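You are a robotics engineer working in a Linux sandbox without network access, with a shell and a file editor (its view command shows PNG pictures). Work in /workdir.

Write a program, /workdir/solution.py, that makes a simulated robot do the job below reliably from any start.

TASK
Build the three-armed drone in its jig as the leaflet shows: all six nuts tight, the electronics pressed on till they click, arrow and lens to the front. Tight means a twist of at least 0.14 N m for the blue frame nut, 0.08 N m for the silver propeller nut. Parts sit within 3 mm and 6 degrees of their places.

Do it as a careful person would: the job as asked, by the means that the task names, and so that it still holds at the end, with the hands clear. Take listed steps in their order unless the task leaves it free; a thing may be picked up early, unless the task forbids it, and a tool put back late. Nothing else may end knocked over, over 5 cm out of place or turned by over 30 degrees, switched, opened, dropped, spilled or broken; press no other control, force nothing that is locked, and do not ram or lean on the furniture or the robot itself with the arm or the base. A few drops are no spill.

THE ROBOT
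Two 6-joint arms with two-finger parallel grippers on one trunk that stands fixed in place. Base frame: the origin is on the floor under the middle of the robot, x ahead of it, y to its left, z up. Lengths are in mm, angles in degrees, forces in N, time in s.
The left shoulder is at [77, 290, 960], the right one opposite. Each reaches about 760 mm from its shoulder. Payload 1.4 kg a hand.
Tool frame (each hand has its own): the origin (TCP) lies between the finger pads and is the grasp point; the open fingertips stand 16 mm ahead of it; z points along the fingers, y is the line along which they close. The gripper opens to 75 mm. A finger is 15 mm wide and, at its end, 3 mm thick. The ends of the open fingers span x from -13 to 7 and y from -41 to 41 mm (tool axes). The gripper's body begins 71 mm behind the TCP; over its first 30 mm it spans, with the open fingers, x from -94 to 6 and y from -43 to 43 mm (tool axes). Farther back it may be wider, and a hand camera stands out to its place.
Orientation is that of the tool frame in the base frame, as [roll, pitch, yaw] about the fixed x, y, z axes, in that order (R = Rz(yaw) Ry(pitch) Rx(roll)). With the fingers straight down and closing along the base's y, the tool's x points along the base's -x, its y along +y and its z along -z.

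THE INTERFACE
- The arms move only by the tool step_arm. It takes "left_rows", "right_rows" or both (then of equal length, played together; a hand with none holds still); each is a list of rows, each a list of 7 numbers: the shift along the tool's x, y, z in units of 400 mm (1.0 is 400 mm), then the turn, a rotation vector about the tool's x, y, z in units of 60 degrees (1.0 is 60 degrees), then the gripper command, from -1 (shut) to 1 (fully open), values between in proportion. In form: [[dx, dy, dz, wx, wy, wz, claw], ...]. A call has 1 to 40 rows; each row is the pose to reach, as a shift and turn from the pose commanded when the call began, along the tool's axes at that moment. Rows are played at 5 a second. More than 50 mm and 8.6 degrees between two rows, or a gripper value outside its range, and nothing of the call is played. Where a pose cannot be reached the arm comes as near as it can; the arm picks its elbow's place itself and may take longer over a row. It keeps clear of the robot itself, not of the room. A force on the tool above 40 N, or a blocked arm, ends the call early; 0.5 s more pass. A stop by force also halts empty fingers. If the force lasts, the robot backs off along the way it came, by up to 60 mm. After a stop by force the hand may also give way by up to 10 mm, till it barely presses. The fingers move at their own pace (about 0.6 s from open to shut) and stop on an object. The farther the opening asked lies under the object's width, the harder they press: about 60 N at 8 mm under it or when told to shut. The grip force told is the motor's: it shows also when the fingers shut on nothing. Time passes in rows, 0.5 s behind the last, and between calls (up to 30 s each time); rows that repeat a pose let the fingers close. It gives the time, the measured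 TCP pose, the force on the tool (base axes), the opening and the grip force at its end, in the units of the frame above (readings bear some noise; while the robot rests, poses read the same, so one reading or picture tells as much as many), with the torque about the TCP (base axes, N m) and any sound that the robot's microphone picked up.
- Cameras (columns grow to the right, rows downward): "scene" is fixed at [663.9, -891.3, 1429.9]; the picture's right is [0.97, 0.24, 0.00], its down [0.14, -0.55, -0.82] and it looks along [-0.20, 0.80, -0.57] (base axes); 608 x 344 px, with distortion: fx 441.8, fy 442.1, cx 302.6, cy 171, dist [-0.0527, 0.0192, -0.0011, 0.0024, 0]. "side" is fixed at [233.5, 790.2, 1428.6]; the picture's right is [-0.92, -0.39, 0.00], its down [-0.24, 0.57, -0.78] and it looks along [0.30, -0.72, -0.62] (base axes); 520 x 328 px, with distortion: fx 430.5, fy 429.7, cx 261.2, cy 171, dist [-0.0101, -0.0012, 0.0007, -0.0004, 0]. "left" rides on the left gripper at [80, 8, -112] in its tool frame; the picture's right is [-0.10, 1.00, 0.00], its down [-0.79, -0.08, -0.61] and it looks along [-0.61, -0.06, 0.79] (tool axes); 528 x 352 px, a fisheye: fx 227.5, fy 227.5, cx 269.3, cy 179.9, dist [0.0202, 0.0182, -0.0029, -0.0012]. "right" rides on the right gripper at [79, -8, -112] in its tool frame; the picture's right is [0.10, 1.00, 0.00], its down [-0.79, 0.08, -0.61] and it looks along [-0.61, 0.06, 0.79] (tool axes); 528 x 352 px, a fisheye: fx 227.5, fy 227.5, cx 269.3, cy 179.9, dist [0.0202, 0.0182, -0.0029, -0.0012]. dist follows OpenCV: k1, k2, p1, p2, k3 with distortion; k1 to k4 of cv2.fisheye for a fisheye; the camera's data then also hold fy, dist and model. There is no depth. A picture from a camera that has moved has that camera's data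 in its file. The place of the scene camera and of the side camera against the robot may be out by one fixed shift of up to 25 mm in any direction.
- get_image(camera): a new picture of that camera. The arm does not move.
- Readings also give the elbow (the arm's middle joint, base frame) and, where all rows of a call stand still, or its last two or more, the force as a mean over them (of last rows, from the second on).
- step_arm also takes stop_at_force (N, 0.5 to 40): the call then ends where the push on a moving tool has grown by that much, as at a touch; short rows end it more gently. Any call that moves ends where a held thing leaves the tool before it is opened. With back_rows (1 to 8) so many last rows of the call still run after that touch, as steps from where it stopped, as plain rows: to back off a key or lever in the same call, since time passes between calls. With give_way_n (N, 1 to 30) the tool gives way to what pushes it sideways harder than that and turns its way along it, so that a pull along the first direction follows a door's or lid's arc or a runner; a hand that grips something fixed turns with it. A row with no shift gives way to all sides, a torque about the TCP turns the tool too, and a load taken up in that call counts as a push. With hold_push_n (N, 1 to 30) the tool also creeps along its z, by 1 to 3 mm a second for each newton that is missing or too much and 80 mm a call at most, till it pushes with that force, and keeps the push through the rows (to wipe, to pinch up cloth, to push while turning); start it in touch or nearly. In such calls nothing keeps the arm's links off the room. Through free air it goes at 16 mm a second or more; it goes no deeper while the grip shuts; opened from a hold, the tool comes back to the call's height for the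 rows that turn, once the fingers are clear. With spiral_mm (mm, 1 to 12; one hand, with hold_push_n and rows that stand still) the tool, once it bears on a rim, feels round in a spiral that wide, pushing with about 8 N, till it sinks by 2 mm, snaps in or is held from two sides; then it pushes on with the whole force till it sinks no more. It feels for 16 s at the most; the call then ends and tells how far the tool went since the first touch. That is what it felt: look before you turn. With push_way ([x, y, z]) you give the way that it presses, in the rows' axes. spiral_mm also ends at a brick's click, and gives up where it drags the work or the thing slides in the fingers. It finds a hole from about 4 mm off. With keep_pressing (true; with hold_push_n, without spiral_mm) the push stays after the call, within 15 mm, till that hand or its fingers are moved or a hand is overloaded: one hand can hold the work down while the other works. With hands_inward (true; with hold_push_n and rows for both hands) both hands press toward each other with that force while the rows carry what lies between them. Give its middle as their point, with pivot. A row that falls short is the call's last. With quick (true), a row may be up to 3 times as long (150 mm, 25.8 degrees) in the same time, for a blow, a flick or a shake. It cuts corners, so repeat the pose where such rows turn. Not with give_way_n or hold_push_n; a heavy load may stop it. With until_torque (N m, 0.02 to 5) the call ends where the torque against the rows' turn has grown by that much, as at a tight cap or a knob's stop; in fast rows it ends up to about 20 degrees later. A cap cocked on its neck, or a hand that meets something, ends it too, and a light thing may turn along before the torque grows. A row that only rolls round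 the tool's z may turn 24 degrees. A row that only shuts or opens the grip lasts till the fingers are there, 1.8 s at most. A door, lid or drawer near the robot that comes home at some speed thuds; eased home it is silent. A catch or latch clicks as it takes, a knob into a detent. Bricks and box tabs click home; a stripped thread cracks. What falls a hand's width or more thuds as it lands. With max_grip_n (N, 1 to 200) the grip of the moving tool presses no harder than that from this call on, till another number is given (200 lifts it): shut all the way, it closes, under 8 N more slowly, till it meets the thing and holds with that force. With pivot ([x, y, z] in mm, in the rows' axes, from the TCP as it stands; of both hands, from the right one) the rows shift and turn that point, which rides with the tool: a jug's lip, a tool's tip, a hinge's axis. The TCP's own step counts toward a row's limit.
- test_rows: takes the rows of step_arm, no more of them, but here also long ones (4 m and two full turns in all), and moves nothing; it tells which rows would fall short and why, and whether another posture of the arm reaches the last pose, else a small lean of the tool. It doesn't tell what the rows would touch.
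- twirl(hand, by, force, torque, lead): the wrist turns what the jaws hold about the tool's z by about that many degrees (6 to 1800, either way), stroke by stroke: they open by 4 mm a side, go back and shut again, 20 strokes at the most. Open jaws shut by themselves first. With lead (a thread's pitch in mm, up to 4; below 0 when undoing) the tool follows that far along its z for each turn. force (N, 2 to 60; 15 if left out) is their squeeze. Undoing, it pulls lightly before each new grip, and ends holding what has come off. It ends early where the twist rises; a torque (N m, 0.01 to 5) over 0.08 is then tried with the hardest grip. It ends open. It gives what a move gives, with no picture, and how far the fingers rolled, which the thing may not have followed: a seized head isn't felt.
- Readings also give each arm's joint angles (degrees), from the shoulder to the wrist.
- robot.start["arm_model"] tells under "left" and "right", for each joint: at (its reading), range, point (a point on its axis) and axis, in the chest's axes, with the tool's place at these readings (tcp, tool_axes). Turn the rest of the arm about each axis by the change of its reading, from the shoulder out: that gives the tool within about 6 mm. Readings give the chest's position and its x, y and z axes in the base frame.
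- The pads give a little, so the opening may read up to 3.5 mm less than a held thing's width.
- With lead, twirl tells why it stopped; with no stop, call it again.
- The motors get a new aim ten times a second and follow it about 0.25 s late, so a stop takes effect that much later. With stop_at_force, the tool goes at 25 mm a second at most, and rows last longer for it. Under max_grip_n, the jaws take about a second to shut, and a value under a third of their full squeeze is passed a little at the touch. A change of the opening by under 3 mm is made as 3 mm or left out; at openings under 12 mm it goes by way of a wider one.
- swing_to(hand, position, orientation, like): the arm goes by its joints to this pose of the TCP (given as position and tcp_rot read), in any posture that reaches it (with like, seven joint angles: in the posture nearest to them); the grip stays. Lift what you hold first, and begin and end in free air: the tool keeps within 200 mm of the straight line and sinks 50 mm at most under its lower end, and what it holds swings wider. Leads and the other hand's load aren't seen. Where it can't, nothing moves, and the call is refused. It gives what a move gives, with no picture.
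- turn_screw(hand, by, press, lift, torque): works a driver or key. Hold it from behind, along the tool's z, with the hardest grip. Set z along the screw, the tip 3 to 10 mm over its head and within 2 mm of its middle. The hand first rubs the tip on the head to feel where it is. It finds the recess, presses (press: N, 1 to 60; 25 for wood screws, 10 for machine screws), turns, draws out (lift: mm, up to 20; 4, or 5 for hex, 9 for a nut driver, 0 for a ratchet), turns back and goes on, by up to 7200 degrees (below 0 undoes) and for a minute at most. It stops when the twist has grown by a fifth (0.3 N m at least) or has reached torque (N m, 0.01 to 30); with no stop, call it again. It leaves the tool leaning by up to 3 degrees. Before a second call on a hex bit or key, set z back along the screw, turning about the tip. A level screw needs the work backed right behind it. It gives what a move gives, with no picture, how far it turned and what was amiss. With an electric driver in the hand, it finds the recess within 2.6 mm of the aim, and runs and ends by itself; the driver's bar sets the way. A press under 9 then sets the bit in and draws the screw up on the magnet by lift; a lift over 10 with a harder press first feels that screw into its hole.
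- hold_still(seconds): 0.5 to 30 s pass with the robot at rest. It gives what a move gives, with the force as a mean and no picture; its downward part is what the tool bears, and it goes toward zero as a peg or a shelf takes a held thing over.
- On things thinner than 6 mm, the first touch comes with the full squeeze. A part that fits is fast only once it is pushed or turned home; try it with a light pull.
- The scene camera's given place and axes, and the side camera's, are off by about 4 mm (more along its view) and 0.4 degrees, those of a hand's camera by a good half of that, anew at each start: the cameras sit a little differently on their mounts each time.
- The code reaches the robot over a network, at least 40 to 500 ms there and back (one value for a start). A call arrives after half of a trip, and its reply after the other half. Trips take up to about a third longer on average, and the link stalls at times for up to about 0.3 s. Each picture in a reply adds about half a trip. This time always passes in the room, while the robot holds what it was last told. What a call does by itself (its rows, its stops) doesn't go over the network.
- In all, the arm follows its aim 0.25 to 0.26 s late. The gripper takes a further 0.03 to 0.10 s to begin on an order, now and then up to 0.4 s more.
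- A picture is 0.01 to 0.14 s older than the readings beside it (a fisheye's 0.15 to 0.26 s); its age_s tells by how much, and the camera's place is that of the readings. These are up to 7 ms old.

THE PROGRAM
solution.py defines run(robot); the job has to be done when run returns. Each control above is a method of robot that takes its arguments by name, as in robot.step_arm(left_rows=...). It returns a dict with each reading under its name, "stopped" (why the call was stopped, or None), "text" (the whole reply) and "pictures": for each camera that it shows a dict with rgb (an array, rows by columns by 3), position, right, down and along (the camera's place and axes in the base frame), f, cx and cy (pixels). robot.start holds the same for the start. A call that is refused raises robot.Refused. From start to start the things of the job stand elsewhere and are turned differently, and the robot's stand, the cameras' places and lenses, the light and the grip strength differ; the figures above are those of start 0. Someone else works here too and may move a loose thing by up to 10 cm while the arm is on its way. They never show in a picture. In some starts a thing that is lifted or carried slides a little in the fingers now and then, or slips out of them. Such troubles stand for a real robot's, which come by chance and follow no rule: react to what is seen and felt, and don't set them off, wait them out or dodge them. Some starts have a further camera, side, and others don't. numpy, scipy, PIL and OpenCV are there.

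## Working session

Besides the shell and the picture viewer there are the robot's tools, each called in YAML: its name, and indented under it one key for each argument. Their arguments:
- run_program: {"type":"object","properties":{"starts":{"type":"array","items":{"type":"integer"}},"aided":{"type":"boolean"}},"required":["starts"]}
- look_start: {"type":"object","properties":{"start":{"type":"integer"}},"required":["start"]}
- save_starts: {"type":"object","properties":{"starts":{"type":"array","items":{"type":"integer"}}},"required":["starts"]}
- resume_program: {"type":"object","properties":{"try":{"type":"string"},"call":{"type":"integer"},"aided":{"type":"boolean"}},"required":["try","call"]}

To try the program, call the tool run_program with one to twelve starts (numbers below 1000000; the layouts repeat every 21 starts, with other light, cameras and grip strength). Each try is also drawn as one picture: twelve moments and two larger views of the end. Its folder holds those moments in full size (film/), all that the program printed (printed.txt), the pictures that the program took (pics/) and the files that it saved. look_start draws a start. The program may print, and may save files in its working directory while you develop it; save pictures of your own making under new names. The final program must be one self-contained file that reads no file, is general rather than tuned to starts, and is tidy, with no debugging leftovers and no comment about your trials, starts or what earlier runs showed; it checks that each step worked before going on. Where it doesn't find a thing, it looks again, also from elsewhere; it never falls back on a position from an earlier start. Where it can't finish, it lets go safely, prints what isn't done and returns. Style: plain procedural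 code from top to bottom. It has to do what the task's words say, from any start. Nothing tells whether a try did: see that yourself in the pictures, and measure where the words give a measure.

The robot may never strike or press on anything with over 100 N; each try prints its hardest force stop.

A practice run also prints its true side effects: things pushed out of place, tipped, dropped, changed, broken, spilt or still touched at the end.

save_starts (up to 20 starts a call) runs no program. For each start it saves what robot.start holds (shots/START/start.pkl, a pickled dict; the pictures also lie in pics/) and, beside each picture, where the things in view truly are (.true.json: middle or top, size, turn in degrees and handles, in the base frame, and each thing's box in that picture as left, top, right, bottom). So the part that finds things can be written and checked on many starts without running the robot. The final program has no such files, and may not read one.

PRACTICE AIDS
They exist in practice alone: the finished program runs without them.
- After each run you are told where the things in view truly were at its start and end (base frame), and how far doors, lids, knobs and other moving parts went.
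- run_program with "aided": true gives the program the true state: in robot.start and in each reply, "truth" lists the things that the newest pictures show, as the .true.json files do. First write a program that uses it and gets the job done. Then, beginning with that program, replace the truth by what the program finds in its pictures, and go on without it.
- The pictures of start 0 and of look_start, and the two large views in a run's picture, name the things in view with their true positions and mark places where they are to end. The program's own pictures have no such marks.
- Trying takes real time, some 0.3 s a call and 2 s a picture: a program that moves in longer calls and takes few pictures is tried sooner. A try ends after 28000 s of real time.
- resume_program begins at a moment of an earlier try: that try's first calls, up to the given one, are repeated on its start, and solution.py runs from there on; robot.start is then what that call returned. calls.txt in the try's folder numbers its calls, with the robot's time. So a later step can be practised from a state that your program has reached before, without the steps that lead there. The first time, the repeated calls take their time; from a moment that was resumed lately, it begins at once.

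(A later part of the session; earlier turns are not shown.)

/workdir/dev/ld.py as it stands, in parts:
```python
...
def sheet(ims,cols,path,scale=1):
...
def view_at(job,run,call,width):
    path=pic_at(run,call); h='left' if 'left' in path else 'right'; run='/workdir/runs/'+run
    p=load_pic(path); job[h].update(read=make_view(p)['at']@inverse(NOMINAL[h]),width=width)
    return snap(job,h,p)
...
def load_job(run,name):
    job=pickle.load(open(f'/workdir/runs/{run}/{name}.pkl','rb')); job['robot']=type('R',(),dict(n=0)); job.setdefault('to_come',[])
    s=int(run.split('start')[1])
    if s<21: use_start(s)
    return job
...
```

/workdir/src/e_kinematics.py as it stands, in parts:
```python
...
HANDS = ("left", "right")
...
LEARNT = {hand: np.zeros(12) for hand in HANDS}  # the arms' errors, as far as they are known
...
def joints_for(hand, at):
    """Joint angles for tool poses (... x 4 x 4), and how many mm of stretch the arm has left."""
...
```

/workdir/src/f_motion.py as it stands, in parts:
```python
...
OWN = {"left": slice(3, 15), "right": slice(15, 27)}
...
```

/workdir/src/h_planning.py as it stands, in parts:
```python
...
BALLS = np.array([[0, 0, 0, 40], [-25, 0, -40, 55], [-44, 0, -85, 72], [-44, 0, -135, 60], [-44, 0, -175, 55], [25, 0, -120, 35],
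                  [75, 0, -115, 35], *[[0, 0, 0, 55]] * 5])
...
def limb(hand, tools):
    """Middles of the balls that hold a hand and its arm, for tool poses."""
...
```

```bash
cd /workdir; cat src/j_survey.py src/k_build.py
```

```text
# ---------------------------------------------------------------- looking round

def begin(robot):
    """The job's record: the hands, the model of their errors, and the parts found so far."""
    job = dict(robot=robot, troubles=(Setback, robot.Refused), clicks=0, jig=None, parts=[], lost=[], to_come=[], model=np.r_[0, 0, 0, ERRORS, ERRORS],
               doubt=np.diag(np.r_[30, 30, 8, ERRORS_SPREAD, ERRORS_SPREAD] ** 2), left={}, right={})
    take_readings(job, robot.start)
    for hand in HANDS:
        picture = robot.start["pictures"][hand]
        job[hand].update(aim=job[hand]["read"], opening=75.0, held=None, mount=find_mount(job, hand, picture), lens=make_view(picture))
        level = tool_at(SHOULDER[hand] + [390, 0, -110])
        learn(job, lambda model: (level, true_pose(job, hand, level, model)), np.diag([2, 2, 1, 1e4, 1e4, 1e4]))
    return job


def nearer_hand(point):
    return HANDS[bool(point[1] < 0)]


def look_at(job, hand, point, distance=270, twist=0, pitch=-5):
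    """Takes a hand to where its camera shows a point clear of the fingers, about as asked, and takes a picture."""
    asked = [(d, slant, t, p) for d in range(distance, 560, 25) for slant in (10, 18, 25) for t in (twist, twist / 2, 0)
             for p in range(-20, 46, 5)]
    asked.sort(key=lambda a: (a[0] - distance) / 4 + abs(a[1] - 14) + abs(a[2] - twist) + abs(a[3] - pitch))
    for d, slant, t, p in asked:
        at = tool_at(point, bearing(hand, point) + t, p) @ pose(
            [d * np.sin(np.radians(slant)) - 80, 0, 112 - d * np.cos(np.radians(slant))])
        if at[2, 3] > MAT_TOP + 115 and ease(hand, at) > 10:
            break
    park(job, other(hand))
    travel(job, hand, at, 75)
    return snap(job, hand)


def set_jig(job, at):
    seat = dict(base=dict(at=at), place=(0, 0, 0), yaw=0)
    job.update(jig=at, parts=[dict(kind="lower plate", state="fitted", at=at, seat=seat, play=[1.5, 1.5, 0.3, 0.6, 0.6, 1.2])])


def spot_jig(job, point):
    """Looks at a point; tells the jig's likeliest pose in that picture and the share of its edges found there."""
    stand = merged([(SHAPES["jig"], np.eye(4)), (SHAPES["lower plate"], np.eye(4))])
    view, best = look_at(job, nearer_hand(point), [*point, MAT_TOP], 320), (0, None)
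    mask_out(view, view["near"])
    for score, at in search([view], stand, np.eye(4), pose([*point, MAT_TOP + 1]), (250, 250), range(0, 360, 8), 2):
        for turn in (0, 180):
            at = at @ pose(turn=[0, 0, turn])
            share = fit([view], stand, slide(view, stand, at, 36, rolls=(-5, -2.5, 0, 2.5, 5)), [12, 12, 12, 5, 5, 5],
                        reaches=(8, 6, 4, 3, 2, 1.5), pivot=view["tool"][:3, 3], prior=at)[1]
            say("jig?", score, share, at[:3, 3], heading(at))  #DBG
            best = (share, at) if share > best[0] else best
    return best


def find_jig(job):
    """Looks for the jig from several places. Tells whether it was found."""
    for point in ([450, 60], [450, -60], [430, 300], [430, -300], [600, 150], [600, -150], [280, 100], [280, -100]):
        share, at = spot_jig(job, point)
        if share > 0.6 and np.linalg.norm(at[:2, 3] - point) > 100:
            share, at = spot_jig(job, at[:2, 3])
        if share > 0.7:
            job["model"][:3] = at[0, 3], at[1, 3], heading(at)
            set_jig(job, at)
            return True
    return False


def survey(job, spots=((-70, 170), (-330, -165, 0, 165, 330)), **more):
    """Pictures of the whole mat and its surroundings."""
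    points = [carry(job["jig"], [x, y, 0]) for k, y in enumerate(spots[1]) for x in spots[0][::(-1) ** k]]
    views = []
    for hand in HANDS:
        for point in points:
            if nearer_hand(point) == hand:
                views.append(look_at(job, hand, point, **more))
                sight(job, views[-1:])
    return views


def calibrate(job):
    """Learns the jig's place and the arms' errors from pictures of the jig, taken in different postures."""
    views = []
    for hand in HANDS:
        for k, (distance, twist, pitch) in enumerate(((270, 0, 0), (240, 75, -5), (240, -75, -5), (240, 0, 40))):
            views.append(look_at(job, hand, carry(job["jig"], [20, 0, 0]), distance, twist, pitch))
            sight(job, views[-1:], wide=k < 3)
            set_jig(job, jig_pose(job["model"]))
    job["doubt"][:3], job["doubt"][:, :3] = 0, 0
    for view in views:
        if view["seen"] is not None:
            place_view(job, view, job["jig"] @ view["seen"])
    return [view for view in views if view["seen"] is not None]


def table_area(job):
    return job["jig"] @ pose([52, 0, -1]), (240, 430)


def look_for(job, point, **more):
    """Looks for the missing parts round a point, from one place and, while they are missing or doubtful, from others."""
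    views, known = [], {id(part): part for part in job["parts"]}
    for twist in (0, 50, -50):
        job["parts"] = [part for part in job["parts"] if id(part) in known or not doubtful(part)]
        if any(missing(job, kind) for kind in KIT):
            views.append(look_at(job, nearer_hand(point), [*point[:2], MAT_TOP], twist=twist, **more))
            sight(job, views[-1:])
            strike_gone(job, views[-1])
            find_parts(job, views, pose([*point[:2], MAT_TOP]), (160, 160))


def look_again(job, wanted):
    """Looks for lost parts where they were last and then, as long as one is wanted, everywhere."""
    for _ in range(12):
        if job["lost"]:
            look_for(job, job["lost"].pop(), distance=240)
    for spots, twist in ((((-70, 170), (-330, -165, 0, 165, 330)), 30), (((-120, 40, 200), (-370, -220, -70, 70, 220, 370)), -30)):
        if wanted():
            find_parts(job, survey(job, spots, distance=230, twist=twist), *table_area(job))


def loose(job, kind):
    return [part for part in job["parts"] if upright(part["kind"]) == kind and part["state"] == "loose"]


# ---------------------------------------------------------------- the leaflet's steps
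# A seat: the kind of part, which earlier part bears it (0 is the lower plate) and its place and heading there,
# how high over that the part rests until it is pressed or turned home, and how much higher it first meets the seat.

TIGHT = [0.3, 0.3, 0.4, 0.3, 0.3, 0.3]


def seat_for(kind, on, place, yaw=0, rest=0.0, entry=0.0, play=TIGHT, clicks=False, **more):
    return dict(kind=kind, on=on, place=place, yaw=yaw, rest=rest, entry=entry, play=play, clicks=clicks, part=None, **more)


def leaflet(base):
    seats = [
        *[seat_for("arm", 0, (*stud, 30.7), yaw, entry=24, play=TIGHT[:5] + [2]) for stud, yaw in zip(STUDS, (90, -90, 0))],
        seat_for("plate", 0, (0, 0, 40), entry=14.5, play=[0.4, 0.4, 1.5, 0.5, 10, 0.5]),
        *[seat_for("frame nut", 0, (*stud, 42.5), rest=5.5, entry=6.3, play=[0.3, 0.3, 10, 1, 1, 1], over=4, pinch=8.5, squeeze=200, twist=0.24) for stud in STUDS],
        *[seat_for(kind, 4, (*POCKETS[kind][:2], 3), rest=1.5, entry=4, clicks=True) for kind in ("battery", "controller", "camera", "receiver")],
        seat_for("antenna", 4, (-78, -21, 6.5), rest=2, entry=7, clicks=True),
        seat_for("GPS", 4, (38, -19, 27.7), rest=1.2, entry=6.7, clicks=True),
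        *[seat_for("propeller", on, (82, 0, 26.3), 90, entry=19, play=[0.4, 0.4, 0.5, 1, 1, 360], fall=9) for on in (1, 2, 3)],
        *[seat_for("propeller nut", on, (82, 0, 34.3), rest=5, entry=5, play=[0.3, 0.3, 10, 1, 1, 1], over=13 + on, pinch=6.5, squeeze=22, twist=0.15) for on in (1, 2, 3)]]
    for seat in seats:
        seat["base"] = dict(at=goal_of(seats[seat["on"] - 1])) if seat["on"] else base
    return seats


def last_seat(job, kind):
    return [seat for seat in job["seats"] if seat["kind"] == upright(kind)][-1]


def pick(job, part, way):
    """Picks a part up as a carry says."""
    say("PLAN", part["kind"], way[3], way[0], way[4][2, 3] > 760, way[1]["name"], way[4][:2, 3])  #DBG
    job["target"] = part
    take(job, way[3], part, *way[1:3])


def restage(job, part, way):
    pick(job, part, way)
    job["lost"].append(part["at"][:3, 3])
    put_down(job, *way[3:])
    job["target"] = None


def free_up(job, part):
    """If a part is hard to pick up, moves a neighbour that bars the way, or combs the part. Tells whether it did."""
    kind, at, rating = part["kind"], part["at"], access(job, part)
    if rating > -22:
        return False
    near = [p for p in job["parts"] if p["state"] == "loose" and 0 < np.linalg.norm(gap(p["at"], at)[:3]) < 230]
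    alone = best_way(kind, at, [at], obstacles(job, part, *near), False)
    if alone and alone[0] > rating + 8:
        neighbour = min(near, key=lambda p: room_rating(kind, alone[1], at, carry(p["at"], skin(SHAPES[p["kind"]])), 12))
        way = best_stage(job, neighbour, last_seat(job, neighbour["kind"]))[0]
        if way:
            restage(job, neighbour, way)
            return True
    hand, tools = best_comb(job, part, rating + 6) if kind == "propeller" or rating == -np.inf else (None, None)
    if hand:
        comb(job, hand, part, tools)
    return hand is not None


def set_up(job, part):
    """Rights a tipped part, or takes a step toward that. Tells whether it did."""
    way = best_way(part["kind"], part["at"], upright_goals(job, part, 3), obstacles(job, part), False, -25)
    if way is None and free_up(job, part):
        return True
    way = way or best_stage(job, part, last_seat(job, part["kind"]))[0]
    if way:
        restage(job, part, way)
    return way is not None


def bring_nearer(job):
    """Deals with one part that is tipped or would be hard to pick up when its turn has come. Tells whether there was one."""
    if any(set_up(job, part) for part in job["parts"] if part["state"] == "loose" and part["kind"] not in KIT):
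        return True
    rated = [(access(by_then(job, last_seat(job, p["kind"])), p), p) for p in job["parts"] if p["state"] == "loose" and p["kind"] in KIT]
    for later, part in sorted(rated, key=lambda entry: entry[0]):
        if later < -22 or later < min(access(job, part) - 4, -8):
            say("HARD", part["kind"], later, access(job, part), part["at"][:2, 3])  #DBG
            if free_up(job, part):
                return True
            way = best_stage(job, part, last_seat(job, part["kind"]))[0]
            if way:
                restage(job, part, way)
                return True
    return False


def make_room(job):
    """Finds all parts, and brings the awkward ones nearer while the drone is not yet in the way."""
    wanted = sum(KIT.values())
    for part in filter(doubtful, job["parts"][1:]):
        forget(job, part, part["at"][:3, 3])
    for _ in range(16):
        try:
            recover(job)
            look_again(job, lambda: len(job["parts"]) - 1 < wanted)
            wanted = len(job["parts"]) - 1
            if not bring_nearer(job):
                return
        except job["troubles"] as reason:
            print(f"Setback: {reason}.")
            say("SETBACK", reason, job["robot"].n)  #DBG


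def fetch(job, seat):
    """Picks up a part for a seat, by way of a handier place if need be. Gives the hand that holds it."""
    kind = seat["kind"]
    for staged in range(8):
        look_again(job, lambda: not loose(job, kind))
        if any(set_up(job, part) for part in loose(job, kind) if part["kind"] != kind):
            continue
        parts = [part for part in loose(job, kind) if part["kind"] == kind]
        if not parts:
            raise Setback(f"no upright {kind} is to be seen")
        astray = [part for part in parts if np.linalg.norm(gap(part["at"], goal_of(seat))[:3]) < 25]
        ways = [(best_way(kind, part["at"], goals_of(seat), obstacles(job, part)), part) for part in astray or parts]
        way, part = max(ways, key=lambda entry: entry[0][0] if entry[0] else -np.inf)
        rating, exact = way[0] if way else -np.inf, True
        for _, candidate in ways if rating < -7 and (staged == 0 or not way) else ():
            first, onward = best_stage(job, candidate, seat)
            if first and min(onward, first[0] + 8) - 4 > rating:
                way, part, rating, exact = first, candidate, min(onward, first[0] + 8) - 4, False
        if rating < -14 and staged < 3 and free_up(job, part):
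            continue
        if not way:
            raise Setback(f"no way to reach the {kind}")
        if exact:
            pick(job, part, way)
            if kind == "propeller":
                seat["yaw"] = heading(inverse(seat["base"]["at"]) @ way[4] @ way[2]["tool"] @ part["grip"])
            return way[3]
        restage(job, part, way)
    raise Setback(f"the {kind} cannot be brought within easy reach")


def is_seated(job, hand, seat, part, rest):
    """Looks, if need be from several places, whether a part sits on its seat, and notes where it is. None if it is not seen."""
    goal, best, views = raised(goal_of(seat), rest), (0, None), look_both(job, hand)
    starts = {"plate": [about([-7, 0, 0], turn=[0, tip, 0]) for tip in (0, -4.5, -9)],
              "propeller": [pose(turn=yaw * UP) for yaw in range(0, 180, 9)]}.get(part["kind"], [np.eye(4)])
    slack = [1.5, 1.5, 2, 1.5, 2.5, 8 if part["kind"] == "propeller" else 2]
    for twist in (None, 50, -50, 0):
        if twist is not None:
            views = views[-1:] + [look_at(job, hand, goal[:3, 3], 200, twist)]
            sight(job, views[-1:])
        best = max([best] + [fit_part(job, part, goal @ start, views, slack) for start in starts], key=lambda entry: entry[0])
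        miss = offset(part["kind"], goal if best[1] is None else best[1], goal)
        say("CHECK", part["kind"], best[0], miss)  #DBG
        truth(job, goal[:3, 3], {"frame nut": "blue", "propeller nut": "silver", "propeller": "orange"}.get(part["kind"], part["kind"]))  #DBG
        seated = np.linalg.norm(miss[:3]) < 3 and np.abs(miss[3:]).max() < 4 + max(seat["play"][3:5])
        if best[0] > 0.4 and seated:
            break
    part["at"] = best[1] if best[0] > 0.4 else goal
    return seated if best[0] > 0.4 else None


def press_home(job):
    """Presses the electronics again, the last one first, until as many clicks hold as there are of them."""
    seats = [seat for seat in job["seats"] if seat["clicks"] and seat["part"]]
    for seat in seats[-1:] + seats[::-1]:
        if job["clicks"] < len(seats):
            press_on_top(job, seat)
    if job["clicks"] < len(seats):
        print("Not all of the electronics were heard to click.")
    job["clicks"] = len(seats)


def fill(job, seat):
    """Puts a part on a seat, unless one is there already, and makes it fast."""
    part = seat["part"]
    if part and "twist" in seat and seat["turned"] < 360 and not is_seated(job, nearer_hand(part["at"][:3, 3]), seat, part, seat["rest"]):
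        forget(job, part, part["at"][:3, 3])
        seat["part"] = None
    if seat["part"] is None:
        hand = fetch(job, seat)
        part, clicks = job[hand]["held"], job["clicks"]
        dump(job, "held%d" % (len(job["built"]) - 1))  #DBG
        insert(job, hand, seat)
        let_go(job, hand)
        job["target"] = None
        if "twist" in seat:
            part["at"] = raised(goal_of(seat), seat["rest"])
        elif not is_seated(job, hand, seat, part, seat["rest"] * (job["clicks"] == clicks)) and job["clicks"] == clicks:
            job["target"] = part
            raise Setback(f"the {part['kind']} is not on its seat")
        part.update(state="fitted", seat=seat, play=seat["play"])
        seat.update(part=part, turned=0)
    if "twist" in seat:
        dump(job, "rest%d" % (len(job["built"]) - 1))  #DBG
        hand, under = tighten(job, seat, part), job["built"][seat["over"]]
        part["at"] = goal_of(seat)
        if under["kind"] == "plate":
            under.update(at=goal_of(under["seat"]), play=TIGHT)
        else:
            is_seated(job, hand, under["seat"], under, 0)
        if seat["turned"] < 5 * 360 and is_seated(job, hand, seat, part, 0) is False:
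            raise Setback(f"the {seat['kind']} has not run all the way down")
    press_home(job)


def recover(job):
    """After a setback: sets down what is held, clears the hands, and has the part in question looked for anew."""
    for hand in HANDS:
        part = job[hand]["held"]
        if part:
            slide_to(job, hand, above(hand, true_pose(job, hand), 35), 5)
            put_down(job, hand, part["at"])
        elif true_pose(job, hand)[2, 3] < MAT_TOP + 100:
            back_off(job, hand, 9 * (job[hand]["opening"] == 0))
    if job.get("target") is not None and any(p is job["target"] for p in job["parts"]):
        forget(job, job["target"], job["target"]["at"][:3, 3])
    job["target"] = None


def assemble(job):
    """Goes through the leaflet's steps, trying each several times, as far as it gets."""
    for seat in job["seats"][len(job["built"]) - 1:]:
        seat["base"] = job["built"][seat["on"]]
        dump(job, "seat%d" % (len(job["built"]) - 1))  #DBG
        for attempt in range(5):
            try:
                if attempt:
                    recover(job)
                fill(job, seat)
                job["built"].append(seat["part"])
                break
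            except job["troubles"] as reason:
                print(f"Setback: {reason}.")
                say("SETBACK", reason, job["robot"].n)  #DBG
        else:
            return


def run(robot):
    robot = Timed(robot)  #DBG
    job = begin(robot)
    if not find_jig(job):
        print("Not done: the jig was not found.")
        return
    find_parts(job, calibrate(job) + survey(job), *table_area(job))
    job.update(built=job["parts"][:1], seats=leaflet(job["parts"][0]))
    make_room(job)
    assemble(job)
    left = [seat["kind"] for seat in job["seats"][len(job["built"]) - 1:]]
    for _ in range(3):
        try:
            recover(job)
            for hand in HANDS:
                park(job, hand)
            break
        except job["troubles"] as reason:
            print(f"Setback: {reason}.")
    print("Not fitted: " + ", ".join(left) + "." if left else "The drone is built.")
    robot.report()  #DBG
```

```bash
cd /workdir; cat dev/lg.py; ls runs | tail -15; grep -n "REFUSED" runs/046_start19/log.txt | head; cat src/e_kinematics.py
```

```text
# lg.py RUN START from_call to_call [filter-out regex]: log lines between two calls
import sys,re
run,s,a,b=sys.argv[1],sys.argv[2],int(sys.argv[3]),int(sys.argv[4]); out=sys.argv[5] if len(sys.argv)>5 else 'sight|     no|drone|stroke |stops so far|watch'
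n=0
for l in open(f'/workdir/runs/{run}_start{s}/log.txt'):
    w=l.split()
    if l.startswith('DUMP'): n=int(w[2])
    elif l.startswith(('HEARD','  misfit')): n=int(w[1])
    elif l.startswith('SETBACK'): n=int(w[-1])
    if a<=n<=b and not re.search(out,l): print(re.sub(r' +',' ',l.rstrip())[:190])
045_start38
045_start39
045_start7
046_start10
046_start11
046_start12
046_start15
046_start16
046_start19
046_start27
046_start29
046_start3
046_start38
046_start39
046_start7
1060:REFUSED left it found no way there; nothing moved
1068:REFUSED left it found no way there; nothing moved
1075:REFUSED left it found no way there; nothing moved
1082:REFUSED left it found no way there; nothing moved
1089:REFUSED left it found no way there; nothing moved
1096:REFUSED left it found no way there; nothing moved
1103:REFUSED left it found no way there; nothing moved
1110:REFUSED left it found no way there; nothing moved
1117:REFUSED left it found no way there; nothing moved
1124:REFUSED left it found no way there; nothing moved

# ---------------------------------------------------------------- the arms' geometry

HANDS = ("left", "right")
SHOULDER = {"left": np.array([60.0, 300, 960]), "right": np.array([60.0, -300, 960])}
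UPPER, FORE, BEND, WRIST, HAND, STEP = 264.0, 252.24, 13.76, 74.0, 166.6, 44.0
BOARD = np.array([176.0, 436, 862])  # front, side and top of the board that bears the shoulders
CORNERS = np.array([[7, 0, -35], [45, 0, -125], [20, 0, -10], [40, 0, -40], [60, 0, -70]] + [[x, side * y, z] for side in (1, -1) for x, y, z in (
    (10, 50, -70), (-100, 50, -50), (-108, 50, -100), (95, 26, -105), (85, 26, -135))])  # of a hand, its camera and its view
LEARNT = {hand: np.zeros(12) for hand in HANDS}  # the arms' errors, as far as they are known


def tool_at(place, yaw=0.0, pitch=0.0):
    """The tool pose with level closing line whose fingers point down, and by pitch toward the heading yaw."""
    return pose(place, [0, 0, yaw]) @ pose(turn=[0, 180 - pitch, 0])


def joints_for(hand, at):
    """Joint angles for tool poses (... x 4 x 4), and how many mm of stretch the arm has left."""
    x, z = at[..., :3, 0], at[..., :3, 2]
    w = at[..., :3, 3] - STEP * x - HAND * z - SHOULDER[hand]
    swing = np.arctan2(w[..., 1], w[..., 0])
    out = np.stack([np.cos(swing), np.sin(swing), 0 * swing], -1)
    across = np.cross(UP, out)
    dip = np.arctan2(np.sum(z * out, -1), z[..., 2]) % (2 * np.pi)
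    r, h = np.hypot(w[..., 0], w[..., 1]) - 20 - WRIST * np.sin(dip), w[..., 2] - WRIST * np.cos(dip)
    elbow = np.arccos(np.clip((r * r + h * h - UPPER ** 2 - FORE ** 2) / (2 * UPPER * FORE), -1, 1))
    lift = np.arctan2(r, h) - np.arctan2(FORE * np.sin(elbow), UPPER + FORE * np.cos(elbow))
    x0 = np.cos(dip)[..., None] * out - np.sin(dip)[..., None] * UP
    roll = np.arctan2(np.sum(x * np.cross(z, x0), -1), np.sum(x * x0, -1))
    q = np.stack([swing, lift, elbow, dip - lift - elbow, np.arcsin(np.clip(np.sum(z * across, -1), -1, 1)), roll], -1)
    return np.degrees(q) + [0, 0, BEND, -BEND, 90, 0], UPPER + FORE - np.hypot(r, h)


def tool_for(hand, q):
    swing, lift, elbow, wrist, sway, roll = np.radians(q)
    out, across = np.array([np.cos(swing), np.sin(swing), 0]), np.array([-np.sin(swing), np.cos(swing), 0])
    upper, fore, last = (np.sin(a) * out + np.cos(a) * UP for a in (lift, lift + elbow - np.radians(BEND), lift + elbow + wrist))
    z, x0 = np.sin(sway) * last - np.cos(sway) * across, np.cross(across, last)
    x = np.cos(roll) * x0 + np.sin(roll) * np.cross(z, x0)
    at = np.eye(4)
    at[:3, :3] = np.c_[x, np.cross(z, x), z]
    at[:3, 3] = SHOULDER[hand] + 20 * out + UPPER * upper + FORE * fore + WRIST * last + HAND * z + STEP * x
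    return at


def ease(hand, at):
    """How much room (about mm or degrees) tool poses leave to the arm's limits, truly and as read; below 0 there is none."""
    q, stretch = joints_for(hand, np.array([at, pose(-LEARNT[hand][9:]) @ at]))
    q[1] -= LEARNT[hand][:6]
    board = (np.abs(at[..., None, :3, 3] + CORNERS @ at[..., :3, :3].swapaxes(-1, -2)) - BOARD).max(-1).min(-1)
    return np.minimum(board, np.min([stretch, 88 - abs(q[..., 3]), 85 - abs(q[..., 4] - 90), 118 - abs(q[..., 5]), 165 - q[..., 2],
                                     100 - abs(q[..., 0]), q[..., 1] + 40], (0, 1)))


def toward_shoulder(hand, at):
    return unit((SHOULDER[hand] - at[:3, 3]) * [1, 1, 0])


def reach_to(points):
    """The level distance of points from the nearer shoulder."""
    return np.min([np.linalg.norm(points[..., :2] - SHOULDER[hand][:2], axis=-1) for hand in HANDS], 0)


def bearing(hand, point):
    return np.degrees(np.arctan2(point[1] - SHOULDER[hand][1], point[0] - SHOULDER[hand][0]))


def other(hand):
    return HANDS[hand == "left"]
```

```bash
cd /workdir; cat dev/xlib2.py; cat dev/x44.py; cat dev/x45.py; cat dev/ld.py
```

```text
import pickle, time, json
np.set_printoptions(suppress=True,precision=2,linewidth=200)
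_LOG=open('log.txt','w')
def say(*a): print(*[round(float(x),2) if isinstance(x,(float,np.floating)) else x for x in a],flush=True,file=_LOG)
NAMES={'motor arm':('arm',0,(31.65,0,22)),'orange propeller':('propeller',0,(0,0,4)),'upper frame plate':('plate',90,(-7,0,18)),'blue frame nut':('frame nut',0,(0,0,6)),'silver propeller nut':('propeller nut',0,(0,0,9.4)),'flight controller':('controller',90,(0,0,7)),'flight battery':('battery',90,(0,0,9)),'nose camera':('camera',90,(-4.7,0,10.3))}
def truth_parts(truth):
    out=[]
    for t in truth:
        if t['name'] not in NAMES: continue
        k,dy,c=NAMES[t['name']]; out.append(dict(kind=k,state='loose',at=pose(t['centre'],[0,0,t['yaw']+dy])@pose(-np.array(c))))
    return out
def dump(job,name):
    n=job['robot'].n
    pickle.dump({k:v for k,v in job.items() if k not in("robot","views","troubles")},open('%s_%d.pkl'%(name,n),'wb')); say('DUMP',name,n,'t',job['robot'].last.get('t'))
def restore(robot,path):
    job=pickle.load(open(path,'rb')); job['robot']=robot; job['troubles']=(Setback,robot.Refused); job.setdefault('to_come',[]); robot.n=int(path[:-4].split('_')[-1]); return job
def of(job,kind,state='loose'): return [p for p in job['parts'] if p['kind']==kind and p['state']==state]
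def state(job,h,tag): say(tag,'lag',gap(job[h]['read'],job[h]['aim']),'F',job[h]['force'],'T',job[h]['torque'],'w',job[h]['width'])
class Timed:
    def __init__(s,r): s.r=r; s.t={}; s.start=s.last=r.start; s.Refused=r.Refused; s.t0=time.time(); s.truth=r.start.get('truth'); s.n=0; s.pics=0
    def __getattr__(s,n):
        def f(**k):
            t=time.time(); r=getattr(s.r,n)(**k); s.n+=1; e=s.t.setdefault(n,[0,0]); e[0]+=1; e[1]+=time.time()-t
            if 't' in r: s.last=r
            s.truth=r.get('truth') or s.truth
            if n=='get_image': s.pics+=1
            else:
                l=[x for x in r['text'].split('\n') if x and not x.startswith(('left_','right_','left joints allow','right joints allow','chest','t:','truth'))]
                if l: say('HEARD',s.n,r.get('t'),l)
            return r
        return f
    def report(s): say('TIME',time.time()-s.t0,'cpu',time.process_time(),'sim',s.last.get('t'),{k:(a,round(b)) for k,(a,b) in s.t.items()})
def truth(job,near,name=''):
    T=[t for t in getattr(job['robot'],'truth',None) or [] if name in t['name']]
    if T: t=min(T,key=lambda t:np.linalg.norm(np.array(t['centre'])-near)); say('   TRUTH',t['name'],carry(inverse(job['jig']),t['centre']),t.get('size'),wrap(t.get('yaw',0)-heading(job['jig'])),{k:v for k,v in t.items() if k not in('box','name','centre','size','yaw')})
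def resume(robot,path,n):
    """job from a dump, brought to the state after call n"""
    robot=Timed(robot); job=restore(robot,path); robot.n=n; take_readings(job,robot.start); return robot,job
def tr(job,near,name=''):
    job['robot'].get_image(camera='left' if near[1]>0 else 'right'); truth(job,near,name)
def go_on(job,last=19,tries=2):
    for seat in job['seats'][len(job['built'])-1:last]:
        seat['base']=job['built'][seat['on']]; dump(job,'seat%d'%(len(job['built'])-1))
        for attempt in range(tries):
            try:
                fill(job,seat); break
            except Setback as reason:
                say('SETBACK',reason,job['robot'].n); recover(job)
        job['built'].append(seat['part'] or dict(kind='none'))
    dump(job,'end')
    for hand in HANDS: park(job,hand)
    job['robot'].report()
def take_up(robot,path,n=None):
    robot=Timed(robot); job=restore(robot,'/workdir/runs/'+path); job.setdefault('clicks',sum(bool(s['clicks'] and s['part']) for s in job['seats'])); take_readings(job,dict(robot.start,text=''))
    k=len(job['built'])-1; LEARNT.update({h:job['model'][OWN[h]] for h in HANDS})
    for old,new in zip(job['seats'][k:],leaflet(job['parts'][0])[k:]): old.update({a:b for a,b in new.items() if a not in('part','yaw') and (a!='base' or a not in old)})
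    return job
def opening_moves(robot,room_first=False):
    robot=Timed(robot); job=begin(robot); find_jig(job); find_parts(job, calibrate(job) + survey(job), *table_area(job))
    job.update(built=job["parts"][:1],seats=leaflet(job["parts"][0]))
    if room_first: make_room(job)
    return job
def only(job,which,tries=3,upto=19):
    for k in range(len(job['built'])-1,upto):
        seat=job['seats'][k]
        if k in which:
            seat['base']=job['built'][seat['on']]; dump(job,'seat%d'%k)
            for attempt in range(tries):
                try:
                    if attempt: recover(job)
                    fill(job,seat); break
                except Setback as reason: say('SETBACK',reason,job['robot'].n)
            else: recover(job)
        job['built'].append(seat['part'] or dict(kind='none',at=goal_of(seat)))
def take_up_auto(robot,run):
    import glob,os
    best=None
    for f in glob.glob('/workdir/runs/%s_start*/log.txt'%run):
        for l in open(f):
            w=l.split()
            if l.startswith('DUMP') and -0.01<robot.start['t']-float(w[4])<6:
                p=os.path.dirname(f)+'/%s_%s.pkl'%(w[1],w[2]); j=pickle.load(open(p,'rb'))
                d=sum(np.linalg.norm(j[h]['read'][:3,3]-robot.start[h+'_position']) for h in HANDS)+0.01*(robot.start['t']-float(w[4]))
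                if best is None or d<best[0]: best=(d,p)
    say('TAKE UP',*best); return take_up(robot,best[1][len('/workdir/runs/'):])

def run(robot):
    try:
        job=opening_moves(robot,room_first=False)
        only(job,[0,1,2,3,4,5,6,13,16])
        dump(job,'end')
        for hand in HANDS: park(job,hand)
        job['robot'].report()
    except Exception:
        say(__import__('traceback').format_exc())

_run=run
def run(robot):
    try: _run(robot)
    except Exception: say(__import__('traceback').format_exc())
import glob,sys,pickle,json
sys.path.insert(0,'/workdir/dev')
for _f in sorted(glob.glob('/workdir/src/*.py')):
    exec(compile(open(_f).read(),_f,'exec'))
def sheet(ims,cols,path,scale=1):
    ims=[np.clip(i,0,255).astype(np.uint8) for i in ims]
    ims=[cv2.resize(i,None,fx=scale,fy=scale,interpolation=cv2.INTER_CUBIC) if scale!=1 else i for i in ims]
    H=max(i.shape[0] for i in ims);W=max(i.shape[1] for i in ims)
    rows=(len(ims)+cols-1)//cols
    out=np.zeros((rows*H,cols*W,3),np.uint8)
    for k,i in enumerate(ims):
        out[k//cols*H:k//cols*H+i.shape[0],k%cols*W:k%cols*W+i.shape[1]]=i
        cv2.putText(out,str(k),(k%cols*W+3,k//cols*H+14),0,0.5,(255,255,0),1)
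    cv2.imwrite(path,out[:,:,::-1])
def overlay(view,bodies,centre=None,size=(200,150),z=3,others=(),gain=1.0):
    c=view['c'] if centre is None else project(view,np.array(centre,float))
    o=c-np.array(size)/2
    M=np.array([[z,0,-o[0]*z],[0,z,-o[1]*z]],float)
    im=np.clip(cv2.warpAffine(view['rgb']*gain,M,(int(size[0]*z),int(size[1]*z)),flags=cv2.INTER_CUBIC),0,255).astype(np.uint8).copy()
    for k,(f,a) in enumerate(bodies):
        e=outline(view,f,a,list(others)+[b for j,b in enumerate(bodies) if j!=k],spacing=max(1.0,4/z),most=3000)
        for p in e['pixels']:
            q=(p-o)*z
            if 0<=q[0]<im.shape[1]-1 and 0<=q[1]<im.shape[0]-1: im[int(round(q[1])),int(round(q[0]))]=(0,255,0)
    return im
def orthov(view,at,w,h,res):
    u,v=np.meshgrid(np.arange(-w/2,w/2,res),np.arange(h/2,-h/2,-res))
    X=carry(at,np.stack([u,v,0*u],-1))
    return cv2.remap(view['rgb'],np.float32(project(view,X)),None,cv2.INTER_CUBIC)
np.set_printoptions(suppress=True,precision=2,linewidth=200)
def say(*a): print(*[round(float(x),2) if isinstance(x,(float,np.floating)) else x for x in a],flush=True)
def load_pic(path):
    p=json.load(open(path[:-4]+'.json')); p['rgb']=cv2.imread(path)[:,:,::-1].copy(); return p
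_NM={}
def load_view(job,path,width,start=0):
    h='left' if 'left' in path else 'right'
    if (start,h) not in _NM:
        st=pickle.load(open(f'/workdir/shots/{start}/start.pkl','rb')); j={k:{} for k in HANDS}; take_readings0(j,st)
        _NM[start,h]=inverse(j[h]['read'])@make_view(st['pictures'][h])['at']
    p=load_pic(path); job[h].update(read=make_view(p)['at']@inverse(_NM[start,h]),width=width)
    return snap(job,h,p)
_x=open('/workdir/dev/xlib2.py').read(); exec(_x[_x.index('NAMES='):_x.index('def dump')])
def cal_survey(s):
    import os
    f=f'/tmp/cal{s}.pkl'
    if os.path.exists(f): return pickle.load(open(f,'rb'))
    D=pickle.load(open(f'/workdir/runs/022_start{s}/survey.pkl','rb'))
    class R: start=D['start']
    job=begin(R); true=pickle.load(open('/workdir/dev/SS.pkl','rb'))[s][0]; del job['robot']
    at=pose([6,-5,0])@true@pose(turn=[0,0,3]); job['model'][:3]=at[0,3],at[1,3],heading(at); set_jig(job,at); V=[]
    for k,r in enumerate(D['views']):
        job[r['hand']].update(read=r['read'],width=r['width']); v=snap(job,r['hand'],r['picture']); anchor(job,v,k%10<3); set_jig(job,jig_pose(job['model'])); V.append(v)
    for v in V: place_view(job,v,job['jig']@v['seen'] if v['seen'] is not None else true_pose(job,v['hand'],v['read']))
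    pickle.dump((job,V,dict(truth=D['truth'])),open(f,'wb')); return job,V,D
def truth(*a): pass
def pic_at(run,call):
    import re
    run='/workdir/runs/'+run
    calls=[int(re.match(r'\s*(\d+)',l).group(1)) for l in open(run+'/calls.txt') if 'get_image' in l]
    pics=sorted(glob.glob(run+'/pics/*.png'),key=lambda p:int(re.match(r'\d+',p.split('/')[-1]).group()))
    return pics[len(pics)-len(calls)+calls.index(call)]
def view_at(job,run,call,width):
    path=pic_at(run,call); h='left' if 'left' in path else 'right'; run='/workdir/runs/'+run
    p=load_pic(path); job[h].update(read=make_view(p)['at']@inverse(NOMINAL[h]),width=width)
    return snap(job,h,p)
def take_readings0(j,st): j["clicks"]=0; take_readings(j,dict(st,text=""))
def _nom():
    st=pickle.load(open('/workdir/shots/0/start.pkl','rb')); j={k:{} for k in HANDS}; take_readings0(j,st)
    return {h:inverse(j[h]['read'])@make_view(st['pictures'][h])['at'] for h in HANDS}
NOMINAL=_nom()
def use_start(s):
    st=pickle.load(open(f'/workdir/shots/{s%21}/start.pkl','rb')); j={k:{} for k in HANDS}; take_readings0(j,st)
    NOMINAL.update({h:inverse(j[h]['read'])@make_view(st['pictures'][h])['at'] for h in HANDS})
def calls_of(run):
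    import re
    return [int(re.match(r'\s*(\d+)',l).group(1)) for l in open('/workdir/runs/'+run+'/calls.txt') if 'get_image' in l]
def load_job(run,name):
    job=pickle.load(open(f'/workdir/runs/{run}/{name}.pkl','rb')); job['robot']=type('R',(),dict(n=0)); job.setdefault('to_come',[])
    s=int(run.split('start')[1])
    if s<21: use_start(s)
    return job
def lastdump(run,pat,call):
    f=[(int(x[:-4].split('_')[-1]),x.split('/')[-1][:-4]) for x in glob.glob(f'/workdir/runs/{run}/{pat}*.pkl')]
    return max(x for x in f if x[0]<=call)[1]
def pair(run,call):
    job=load_job(run,lastdump(run,'held',call)); h=[h for h in HANDS if job[h]['held']][0]
    return job,h,[view_at(job,run,call-1,job[h]['width']),view_at(job,run,call,75)]
def shift_of(run,call):
    """my call count minus calls.txt's (run 039 counted refused calls)"""
    T=[(int(l.split()[0]),float(l.split()[1])) for l in open(f'/workdir/runs/{run}/calls.txt') if l.split()[0].isdigit()]
    best=0
    for l in open(f'/workdir/runs/{run}/log.txt'):
        w=l.split()
        if l.startswith('DUMP held') and int(w[2])<=call:
            n,t=int(w[2]),float(w[4]); best=n-min(T,key=lambda e:abs(e[1]-t-0.5)+0.001*abs(e[0]-n))[0]
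    return best
def pair(run,call):
    job=load_job(run,lastdump(run,'held',call)); h=[h for h in HANDS if job[h]['held']][0]; C=calls_of(run)
    call=next(c for c in range(call,call-8,-1) if c in C and c-1 in C and h in pic_at(run,c-1) and other(h) in pic_at(run,c)) if not shift_of(run,call) else min((c for c in C if c-1 in C),key=lambda c:abs(c-call+shift_of(run,call)) if abs(c-call)<12 else 99)
    return job,h,[view_at(job,run,call-1,job[h]['width']),view_at(job,run,call,75)]
```

```bash
cd /workdir; sed -n 1035,1075p runs/046_start19/log.txt | cut -c1-420; grep -n -E "^\s*(85[0-9]|86[0-6]) " runs/046_start19/calls.txt | cut -c1-220
```

```text
    sight [0.68 0.67] [1712. 1074.] [ 0.12 -0.35 -0.45 -0.02 -0.06 -0.08] [-0.15 -0.02 -0.25 -0.09 -0.15 -0.02]
    drone [ 0.28  0.08  0.04  0.09 -0.06  0.33]
CHECK GPS 0.81 [ 0.36  0.17  0.53  0.13 -0.6  -0.  ]
DUMP seat13 847 t 1743.7
PLAN propeller left -1.9 True (0, 180, 34, 4) [478.15 150.76]
HEARD 848 1752.0 ['stops so far: 2']
HEARD 849 1757.0 ['stops so far: 2']
    sight [0.65] [1741.] [-0.98 -0.28 -0.96 -0.02  0.05 -0.24]
take propeller left (0, 180, 34, 4) 0.91 [-0.24  0.34  0.72  0.03 -0.52 -0.33] [ 414.5  -125.03  743.35]
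   TRUTH orange propeller [ -56.48 -150.24    3.  ] [101.0, 14.0, 8.0] -3.54 {'tilt': 0, 'foot_top_z': [742.0, 750.0]}
HEARD 851 1760.4 ['stops so far: 2']
  miss [ 0.93  0.83 -0.97] 0.87 None 0.96
HEARD 853 1764.2 ['stops so far: 2']
  miss [-2.63  1.69  1.02] 0.82 -1.18 1.5
HEARD 855 1768.0 ['stops so far: 2']
  miss [ 0.9  -0.78  0.64] 0.78 -0.59 0.99
HEARD 857 1769.8 ['stops so far: 2']
  width 12.8 [-1.16 -0.7  -0.01 -0.05  0.48  0.35]
HEARD 858 1771.9 ['stops so far: 2']
    held [ 0.04 -0.22 -0.    0.2   0.08  0.25] 0.81
DUMP held13 859 t 1771.9
HEARD 860 1776.9 ['stops so far: 2']
HEARD 861 1782.3 ['stops so far: 2']
  watch [569.01  13.92 922.45] [ 0.06  0.58  2.85 -0.03 -0.24 -0.22]
HEARD 862 1783.2 ['left hand out of reach, approached as far as the arm can: row 1 (row 1: the arm would meet the other arm; short by 7.0 mm and 1.0 degrees)', 'stops so far: 2']
REFUSED left it found no way there; nothing moved
    sight [0.69 0.69] [1367.  967.] [-0.59 -0.98  0.25 -0.07  0.11 -0.22] [ 1.1  -0.48  0.57 -0.39 -0.3  -0.15]
    slid [-1.88 -0.13  3.09  0.19 -0.98  0.03] 0.83
    depth 0.81 126.0 -0.43
    held [-1.73 -0.1   2.68  0.32 -0.77 -0.04] 0.83
    drone [ 0.35  0.29 -0.01 -0.06  0.16  0.11]
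  misfit 864 [  0.98  -0.57 -40.37  -0.27   0.1    0.  ] F [ 1.5 -0.9  0.1] lag [0. 0. 0.] at [  1.9  126.92  97.05]
HEARD 865 1785.7 ['left hand out of reach, approached as far as the arm can: row 1 (row 1: the arm would meet the other arm; short by 7.0 mm and 1.0 degrees)', 'stops so far: 2']
REFUSED left it found no way there; nothing moved
    sight [0.7  0.68] [1367.  959.] [-0.41 -0.83  0.25  0.01  0.12 -0.16] [ 0.75 -0.46  0.54 -0.42 -0.19 -0.07]
    depth 0.8 126.0 -0.17
    held [ 0.07 -0.01 -0.11  0.12  0.01 -0.1 ] 0.83
    drone [ 0.33  0.21 -0.01 -0.04  0.14  0.09]
  misfit 867 [  1.    -0.48 -40.6   -0.21   0.14   0.  ] F [ 0.4  0.3 -0.2] lag [0. 0. 0.] at [  1.83 126.75  97.28]
HEARD 868 1788.2 ['left hand out of reach, approached as far as the arm can: row 1 (row 1: the arm would meet the other arm; short by 10.0 mm and 1.0 degrees)', 'stops so far: 2']
REFUSED left it found no way there; nothing moved
850:850 1757.2 s get_image
851:851 1760.4 s step_arm
852:852 1760.6 s get_image
853:853 1764.2 s step_arm
854:854 1764.4 s get_image
855:855 1768.0 s step_arm
856:856 1768.3 s get_image
857:857 1769.8 s step_arm
858:858 1771.9 s step_arm
859:859 1772.1 s get_image
860:860 1776.9 s step_arm
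861:861 1782.3 s step_arm
862:862 1783.2 s step_arm
863:863 1783.7 s get_image
864:864 1784.0 s get_image
865:865 1785.7 s step_arm
866:866 1786.2 s get_image
```

```bash
cd /workdir; grep -c "meet the other" runs/04[0-6]_start*/log.txt runs/039_start*/log.txt | grep -v ":0"; grep -h -o "row [0-9]*: [a-z][^;]*;" runs/04[0-6]_start*/log.txt runs/039_start*/log.txt | sed 's/row [0-9]*: //' | sort | uniq -c; cat > /tmp/a.py <<'E'
exec(open('/workdir/dev/ld.py').read())
job=load_job('046_start19','held13_859'); LEARNT.update({h:job['model'][OWN[h]] for h in HANDS})
V=[view_at(job,'046_start19',863,12.8),view_at(job,'046_start19',864,75)]
L,R=V[0]['read'],V[1]['read']
print(L,R,joints_for('left',L)[0],joints_for('right',R)[0])
far=np.linalg.norm(limb('left',L[None])[0][:,None]-limb('right',R[None])[0][None],axis=-1)-BALLS[:,3]-BALLS[:,3:]
print(far.round())
sheet([v['rgb'] for v in V],2,'/tmp/a.png',1.5)
E
python /tmp/a.py
```

```text
runs/043_start8/log.txt:13
runs/046_start10/log.txt:2
runs/046_start19/log.txt:120
runs/046_start27/log.txt:3
runs/046_start7/log.txt:3
runs/039_start9/log.txt:9
     11 joint 4 at its end (1 is at the shoulder);
      3 joint 4, 6 at its end (1 is at the shoulder);
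      9 joint 6 at its end (1 is at the shoulder);
    150 the arm would meet the other arm;
     52 the arm would meet the robot's body;
[[ -0.61  -0.68   0.4  474.68]
 [ -0.53   0.73   0.43 149.35]
 [ -0.58   0.05  -0.81 857.83]
 [  0.     0.     0.     1.  ]] [[ -0.44  -0.82   0.37 567.65]
 [ -0.61   0.58   0.55  16.55]
 [ -0.66   0.02  -0.75 929.97]
 [  0.     0.     0.     1.  ]] [-27.85  35.54  87.5   46.5  124.3  -66.77] [ 28.41  53.72  44.11  44.17 107.85 -19.8 ]
[[ 97. 109. 127. 178. 217. 186. 190. 418. 380. 329. 288. 264.]
 [ 66.  68.  80. 128. 166. 145. 156. 384. 338. 283. 238. 211.]
 [ 45.  34.  35.  79. 113. 105. 123. 344. 290. 232. 183. 154.]
 [ 67.  42.  31.  64.  93.  96. 118. 320. 261. 201. 152. 125.]
 [ 89.  56.  33.  55.  77.  92. 118. 299. 235. 173. 125. 101.]
 [ 95.  83.  81. 113. 141. 120. 126. 311. 267. 217. 183. 174.]
 [116. 110. 110. 140. 166. 133. 126. 288. 256. 215. 194. 197.]
 [401. 373. 347. 355. 361. 389. 401. 370. 340. 327. 330. 348.]
 [381. 344. 309. 310. 310. 356. 377. 355. 306. 282. 276. 288.]
 [300. 261. 226. 228. 230. 276. 299. 323. 263. 227. 209. 213.]
 [217. 177. 141. 145. 151. 196. 223. 304. 236. 185. 151. 142.]
 [140.  96.  59.  67.  78. 123. 155. 302. 228. 164. 111.  85.]]
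```

View /tmp/a.png

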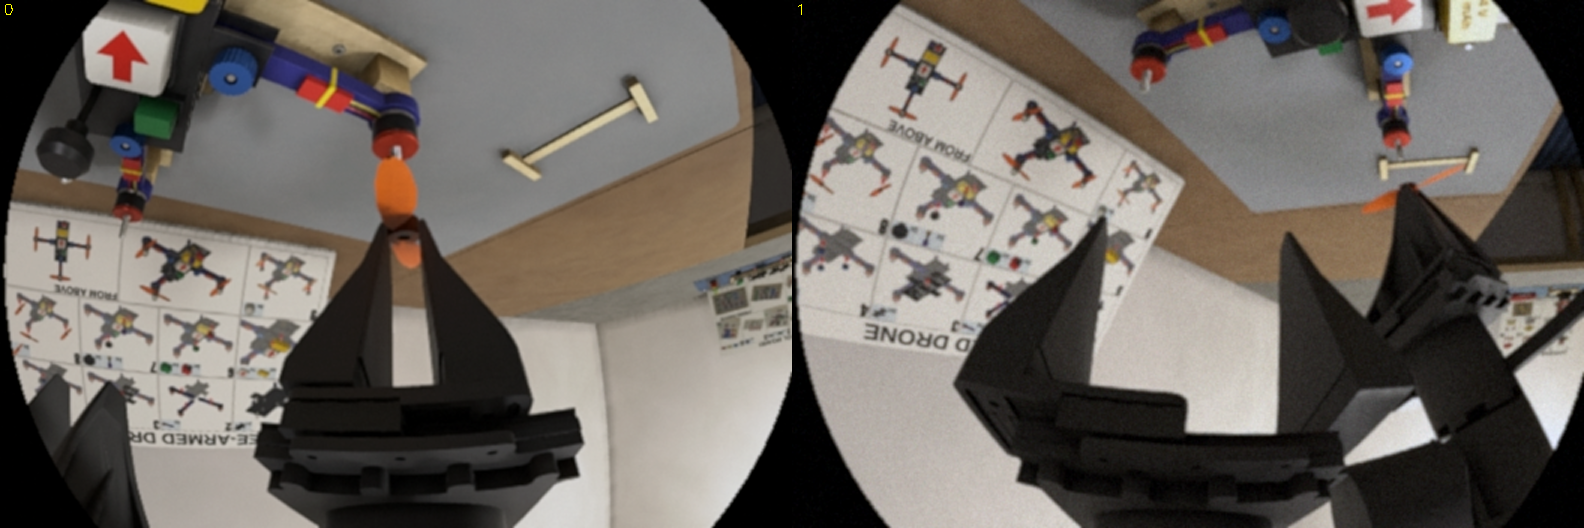

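```bash
cd /workdir; for r in 043_start8 046_start10 046_start27 046_start7 039_start9; do echo == $r; grep -B2 -m2 "meet the other" runs/$r/log.txt | cut -c1-200; done; grep -h -B1 "meet the robot's body" runs/04[3-6]_start*/log.txt | cut -c1-180 | head -20
```

```text
== 043_start8
    drone [-0.1  -0.38 -0.04 -0.02  0.19 -0.18]
  misfit 209 [ -0.2    0.73 -19.81  -0.37   0.86  -0.03] F [ 0.6  0.1 -0.1] lag [-2.34  0.25  0.21] at [ -0.52 -45.03  50.49]
HEARD 210 540.8 ['right hand out of reach, approached as far as the arm can: row 7 (row 7: the arm would meet the other arm; short by 5.0 mm and 0.0 degrees)', 'stops so far: 9']
--
  misfit 213 [-0.21  0.7  -9.84 -0.39  1.22 -0.13] F [ 2.   1.9 -0.2] lag [-1.1  0.8 -0.1] at [ -0.4  -44.97  40.51]
HEARD 214 543.7 ['stops so far: 9']
HEARD 215 545.3 ['right hand out of reach, approached as far as the arm can: row 4 (row 4: the arm would meet the other arm; short by 5.0 mm and 0.0 degrees)', 'stops so far: 9']
== 046_start10
HEARD 686 1504.3 ['stops so far: 2']
HEARD 687 1505.7 ['stops so far: 2']
HEARD 688 1506.9 ['right hand out of reach, approached as far as the arm can: row 2 (row 2: the arm would meet the other arm; short by 16.0 mm and 3.0 degrees)', 'stops so far: 2']
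--
HEARD 697 1522.2 ['stops so far: 2']
HEARD 698 1524.0 ['stops so far: 2']
HEARD 699 1526.0 ['left hand out of reach, approached as far as the arm can: row 6 (row 6: the arm would meet the other arm; short by 4.0 mm and 0.0 degrees)', 'stops so far: 2']
== 046_start27
  misfit 692 [ 2.16 -0.09 -0.57  0.58 -0.14  0.3 ] F [-2.3 -1.4  3.5] lag [ 8.39  8.49 12.87] at [-77.83   5.62  44.92]
  hold 0 22.97 7.78
HEARD 693 1434.2 ['left hand out of reach, approached as far as the arm can: row 19 (row 19: the arm would meet the other arm; short by 3.0 mm and 4.0 degrees)']
--
HEARD 1424 2961.2 ['stops so far: 7']
  hold 1 -43.01 -4.27
HEARD 1425 2965.2 ['right hand out of reach, approached as far as the arm can: row 15 (row 15: the arm would meet the other arm; short by 8.0 mm and 0.0 degrees)', 'the right wrist leant on something,
== 046_start7
HEARD 1134 2291.1 ['stops so far: 4, the hardest at 40 N']
  hold 1 -23.58 -0.58
HEARD 1135 2295.7 ['right hand out of reach, approached as far as the arm can: row 19 (row 19: the arm would meet the other arm; short by 11.0 mm and 0.0 degrees)', 'stops so far: 4, the hardest at 40
HEARD 1136 2296.5 ['stops so far: 4, the hardest at 40 N']
HEARD 1137 2297.5 ['right hand out of reach, approached as far as the arm can: row 2 (row 2: the arm would meet the other arm; short by 12.0 mm and 0.0 degrees)', 'stops so far: 4, the hardest at 40 N
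== 039_start9
    drone [-0.15 -0.05  0.03 -0.08 -0.03 -0.45]
  misfit 1181 [ -3.93  -0.15 -10.35  -8.93 -10.41  -0.  ] F [ 0.  -0.2  0.5] lag [ 3.98 -1.38  1.62] at [   4.47 -126.05   80.44]
HEARD 1182 2412.4 ['right hand out of reach, approached as far as the arm can: row 2 (row 2: the arm would meet the other arm; short by 6.0 mm and 5.0 degrees)', 'stops so far: 5']
--
    drone [-0.14  0.    0.   -0.07 -0.   -0.49]
  misfit 1185 [ -0.64  -2.92 -15.24  -3.44  -4.76   0.  ] F [0.4 0.5 0.3] lag [-0.3 -0.4 -0.3] at [   1.11 -123.19   85.34]
HEARD 1186 2416.3 ['right hand out of reach, approached as far as the arm can: row 1 (row 1: the arm would meet the other arm; short by 8.0 mm and 2.0 degrees)', 'stops so far: 5']
     no GPS, tipped by (0, 54, 0) 0.45 0.4 [258.32 289.51 742.12] -58.38 0.12
HEARD 135 318.9 ["left hand out of reach, approached as far as the arm can: row 25 (row 25: the arm would meet the robot's body; short by 5.0 mm and 0.0 degrees)"]
--
    sight [0.87] [602.] [ 0.74  0.62 -0.22  0.22  0.15  0.17]
HEARD 32 76.0 ["left hand out of reach, approached as far as the arm can: row 7 (row 7: the arm would meet the robot's body; short by 6.0 mm and 0.0 degrees)"]
--
  found propeller nut 0.54 0.89 [595.34 134.02 742.12] 44.2 0.07
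HEARD 45 120.2 ["left hand out of reach, approached as far as the arm can: row 19 (row 19: the arm would meet the robot's body; short by 4.0 mm and 0.0 degrees)"]
--
HEARD 379 798.0 ['stops so far: 9']
HEARD 380 800.9 ["left hand out of reach, approached as far as the arm can: row 6 (row 6: the arm would meet the robot's body; short by 9.0 mm and 1.0 degrees)", 'stops so far: 9']
--
    sight [0.91] [604.] [ 0.15  0.13 -0.19  0.07  0.07  0.09]
HEARD 32 71.2 ["left hand out of reach, approached as far as the arm can: row 7 (row 7: the arm would meet the robot's body; short by 6.0 mm and 0.0 degrees)"]
--
  found propeller nut 0.56 0.9 [595.11 134.32 742.07] 45.92 0.02
HEARD 45 104.9 ["left hand out of reach, approached as far as the arm can: row 19 (row 19: the arm would meet the robot's body; short by 4.0 mm and 0.0 degrees)"]
--
    sight [0.86] [408.] [-0.02  0.24 -0.06  0.18 -0.01 -0.03]
HEARD 50 117.8 ["left hand out of reach, approached as far as the arm can: row 25 (row 25: the arm would meet the robot's body; short by 5.0 mm and 0.0 degrees)"]
```

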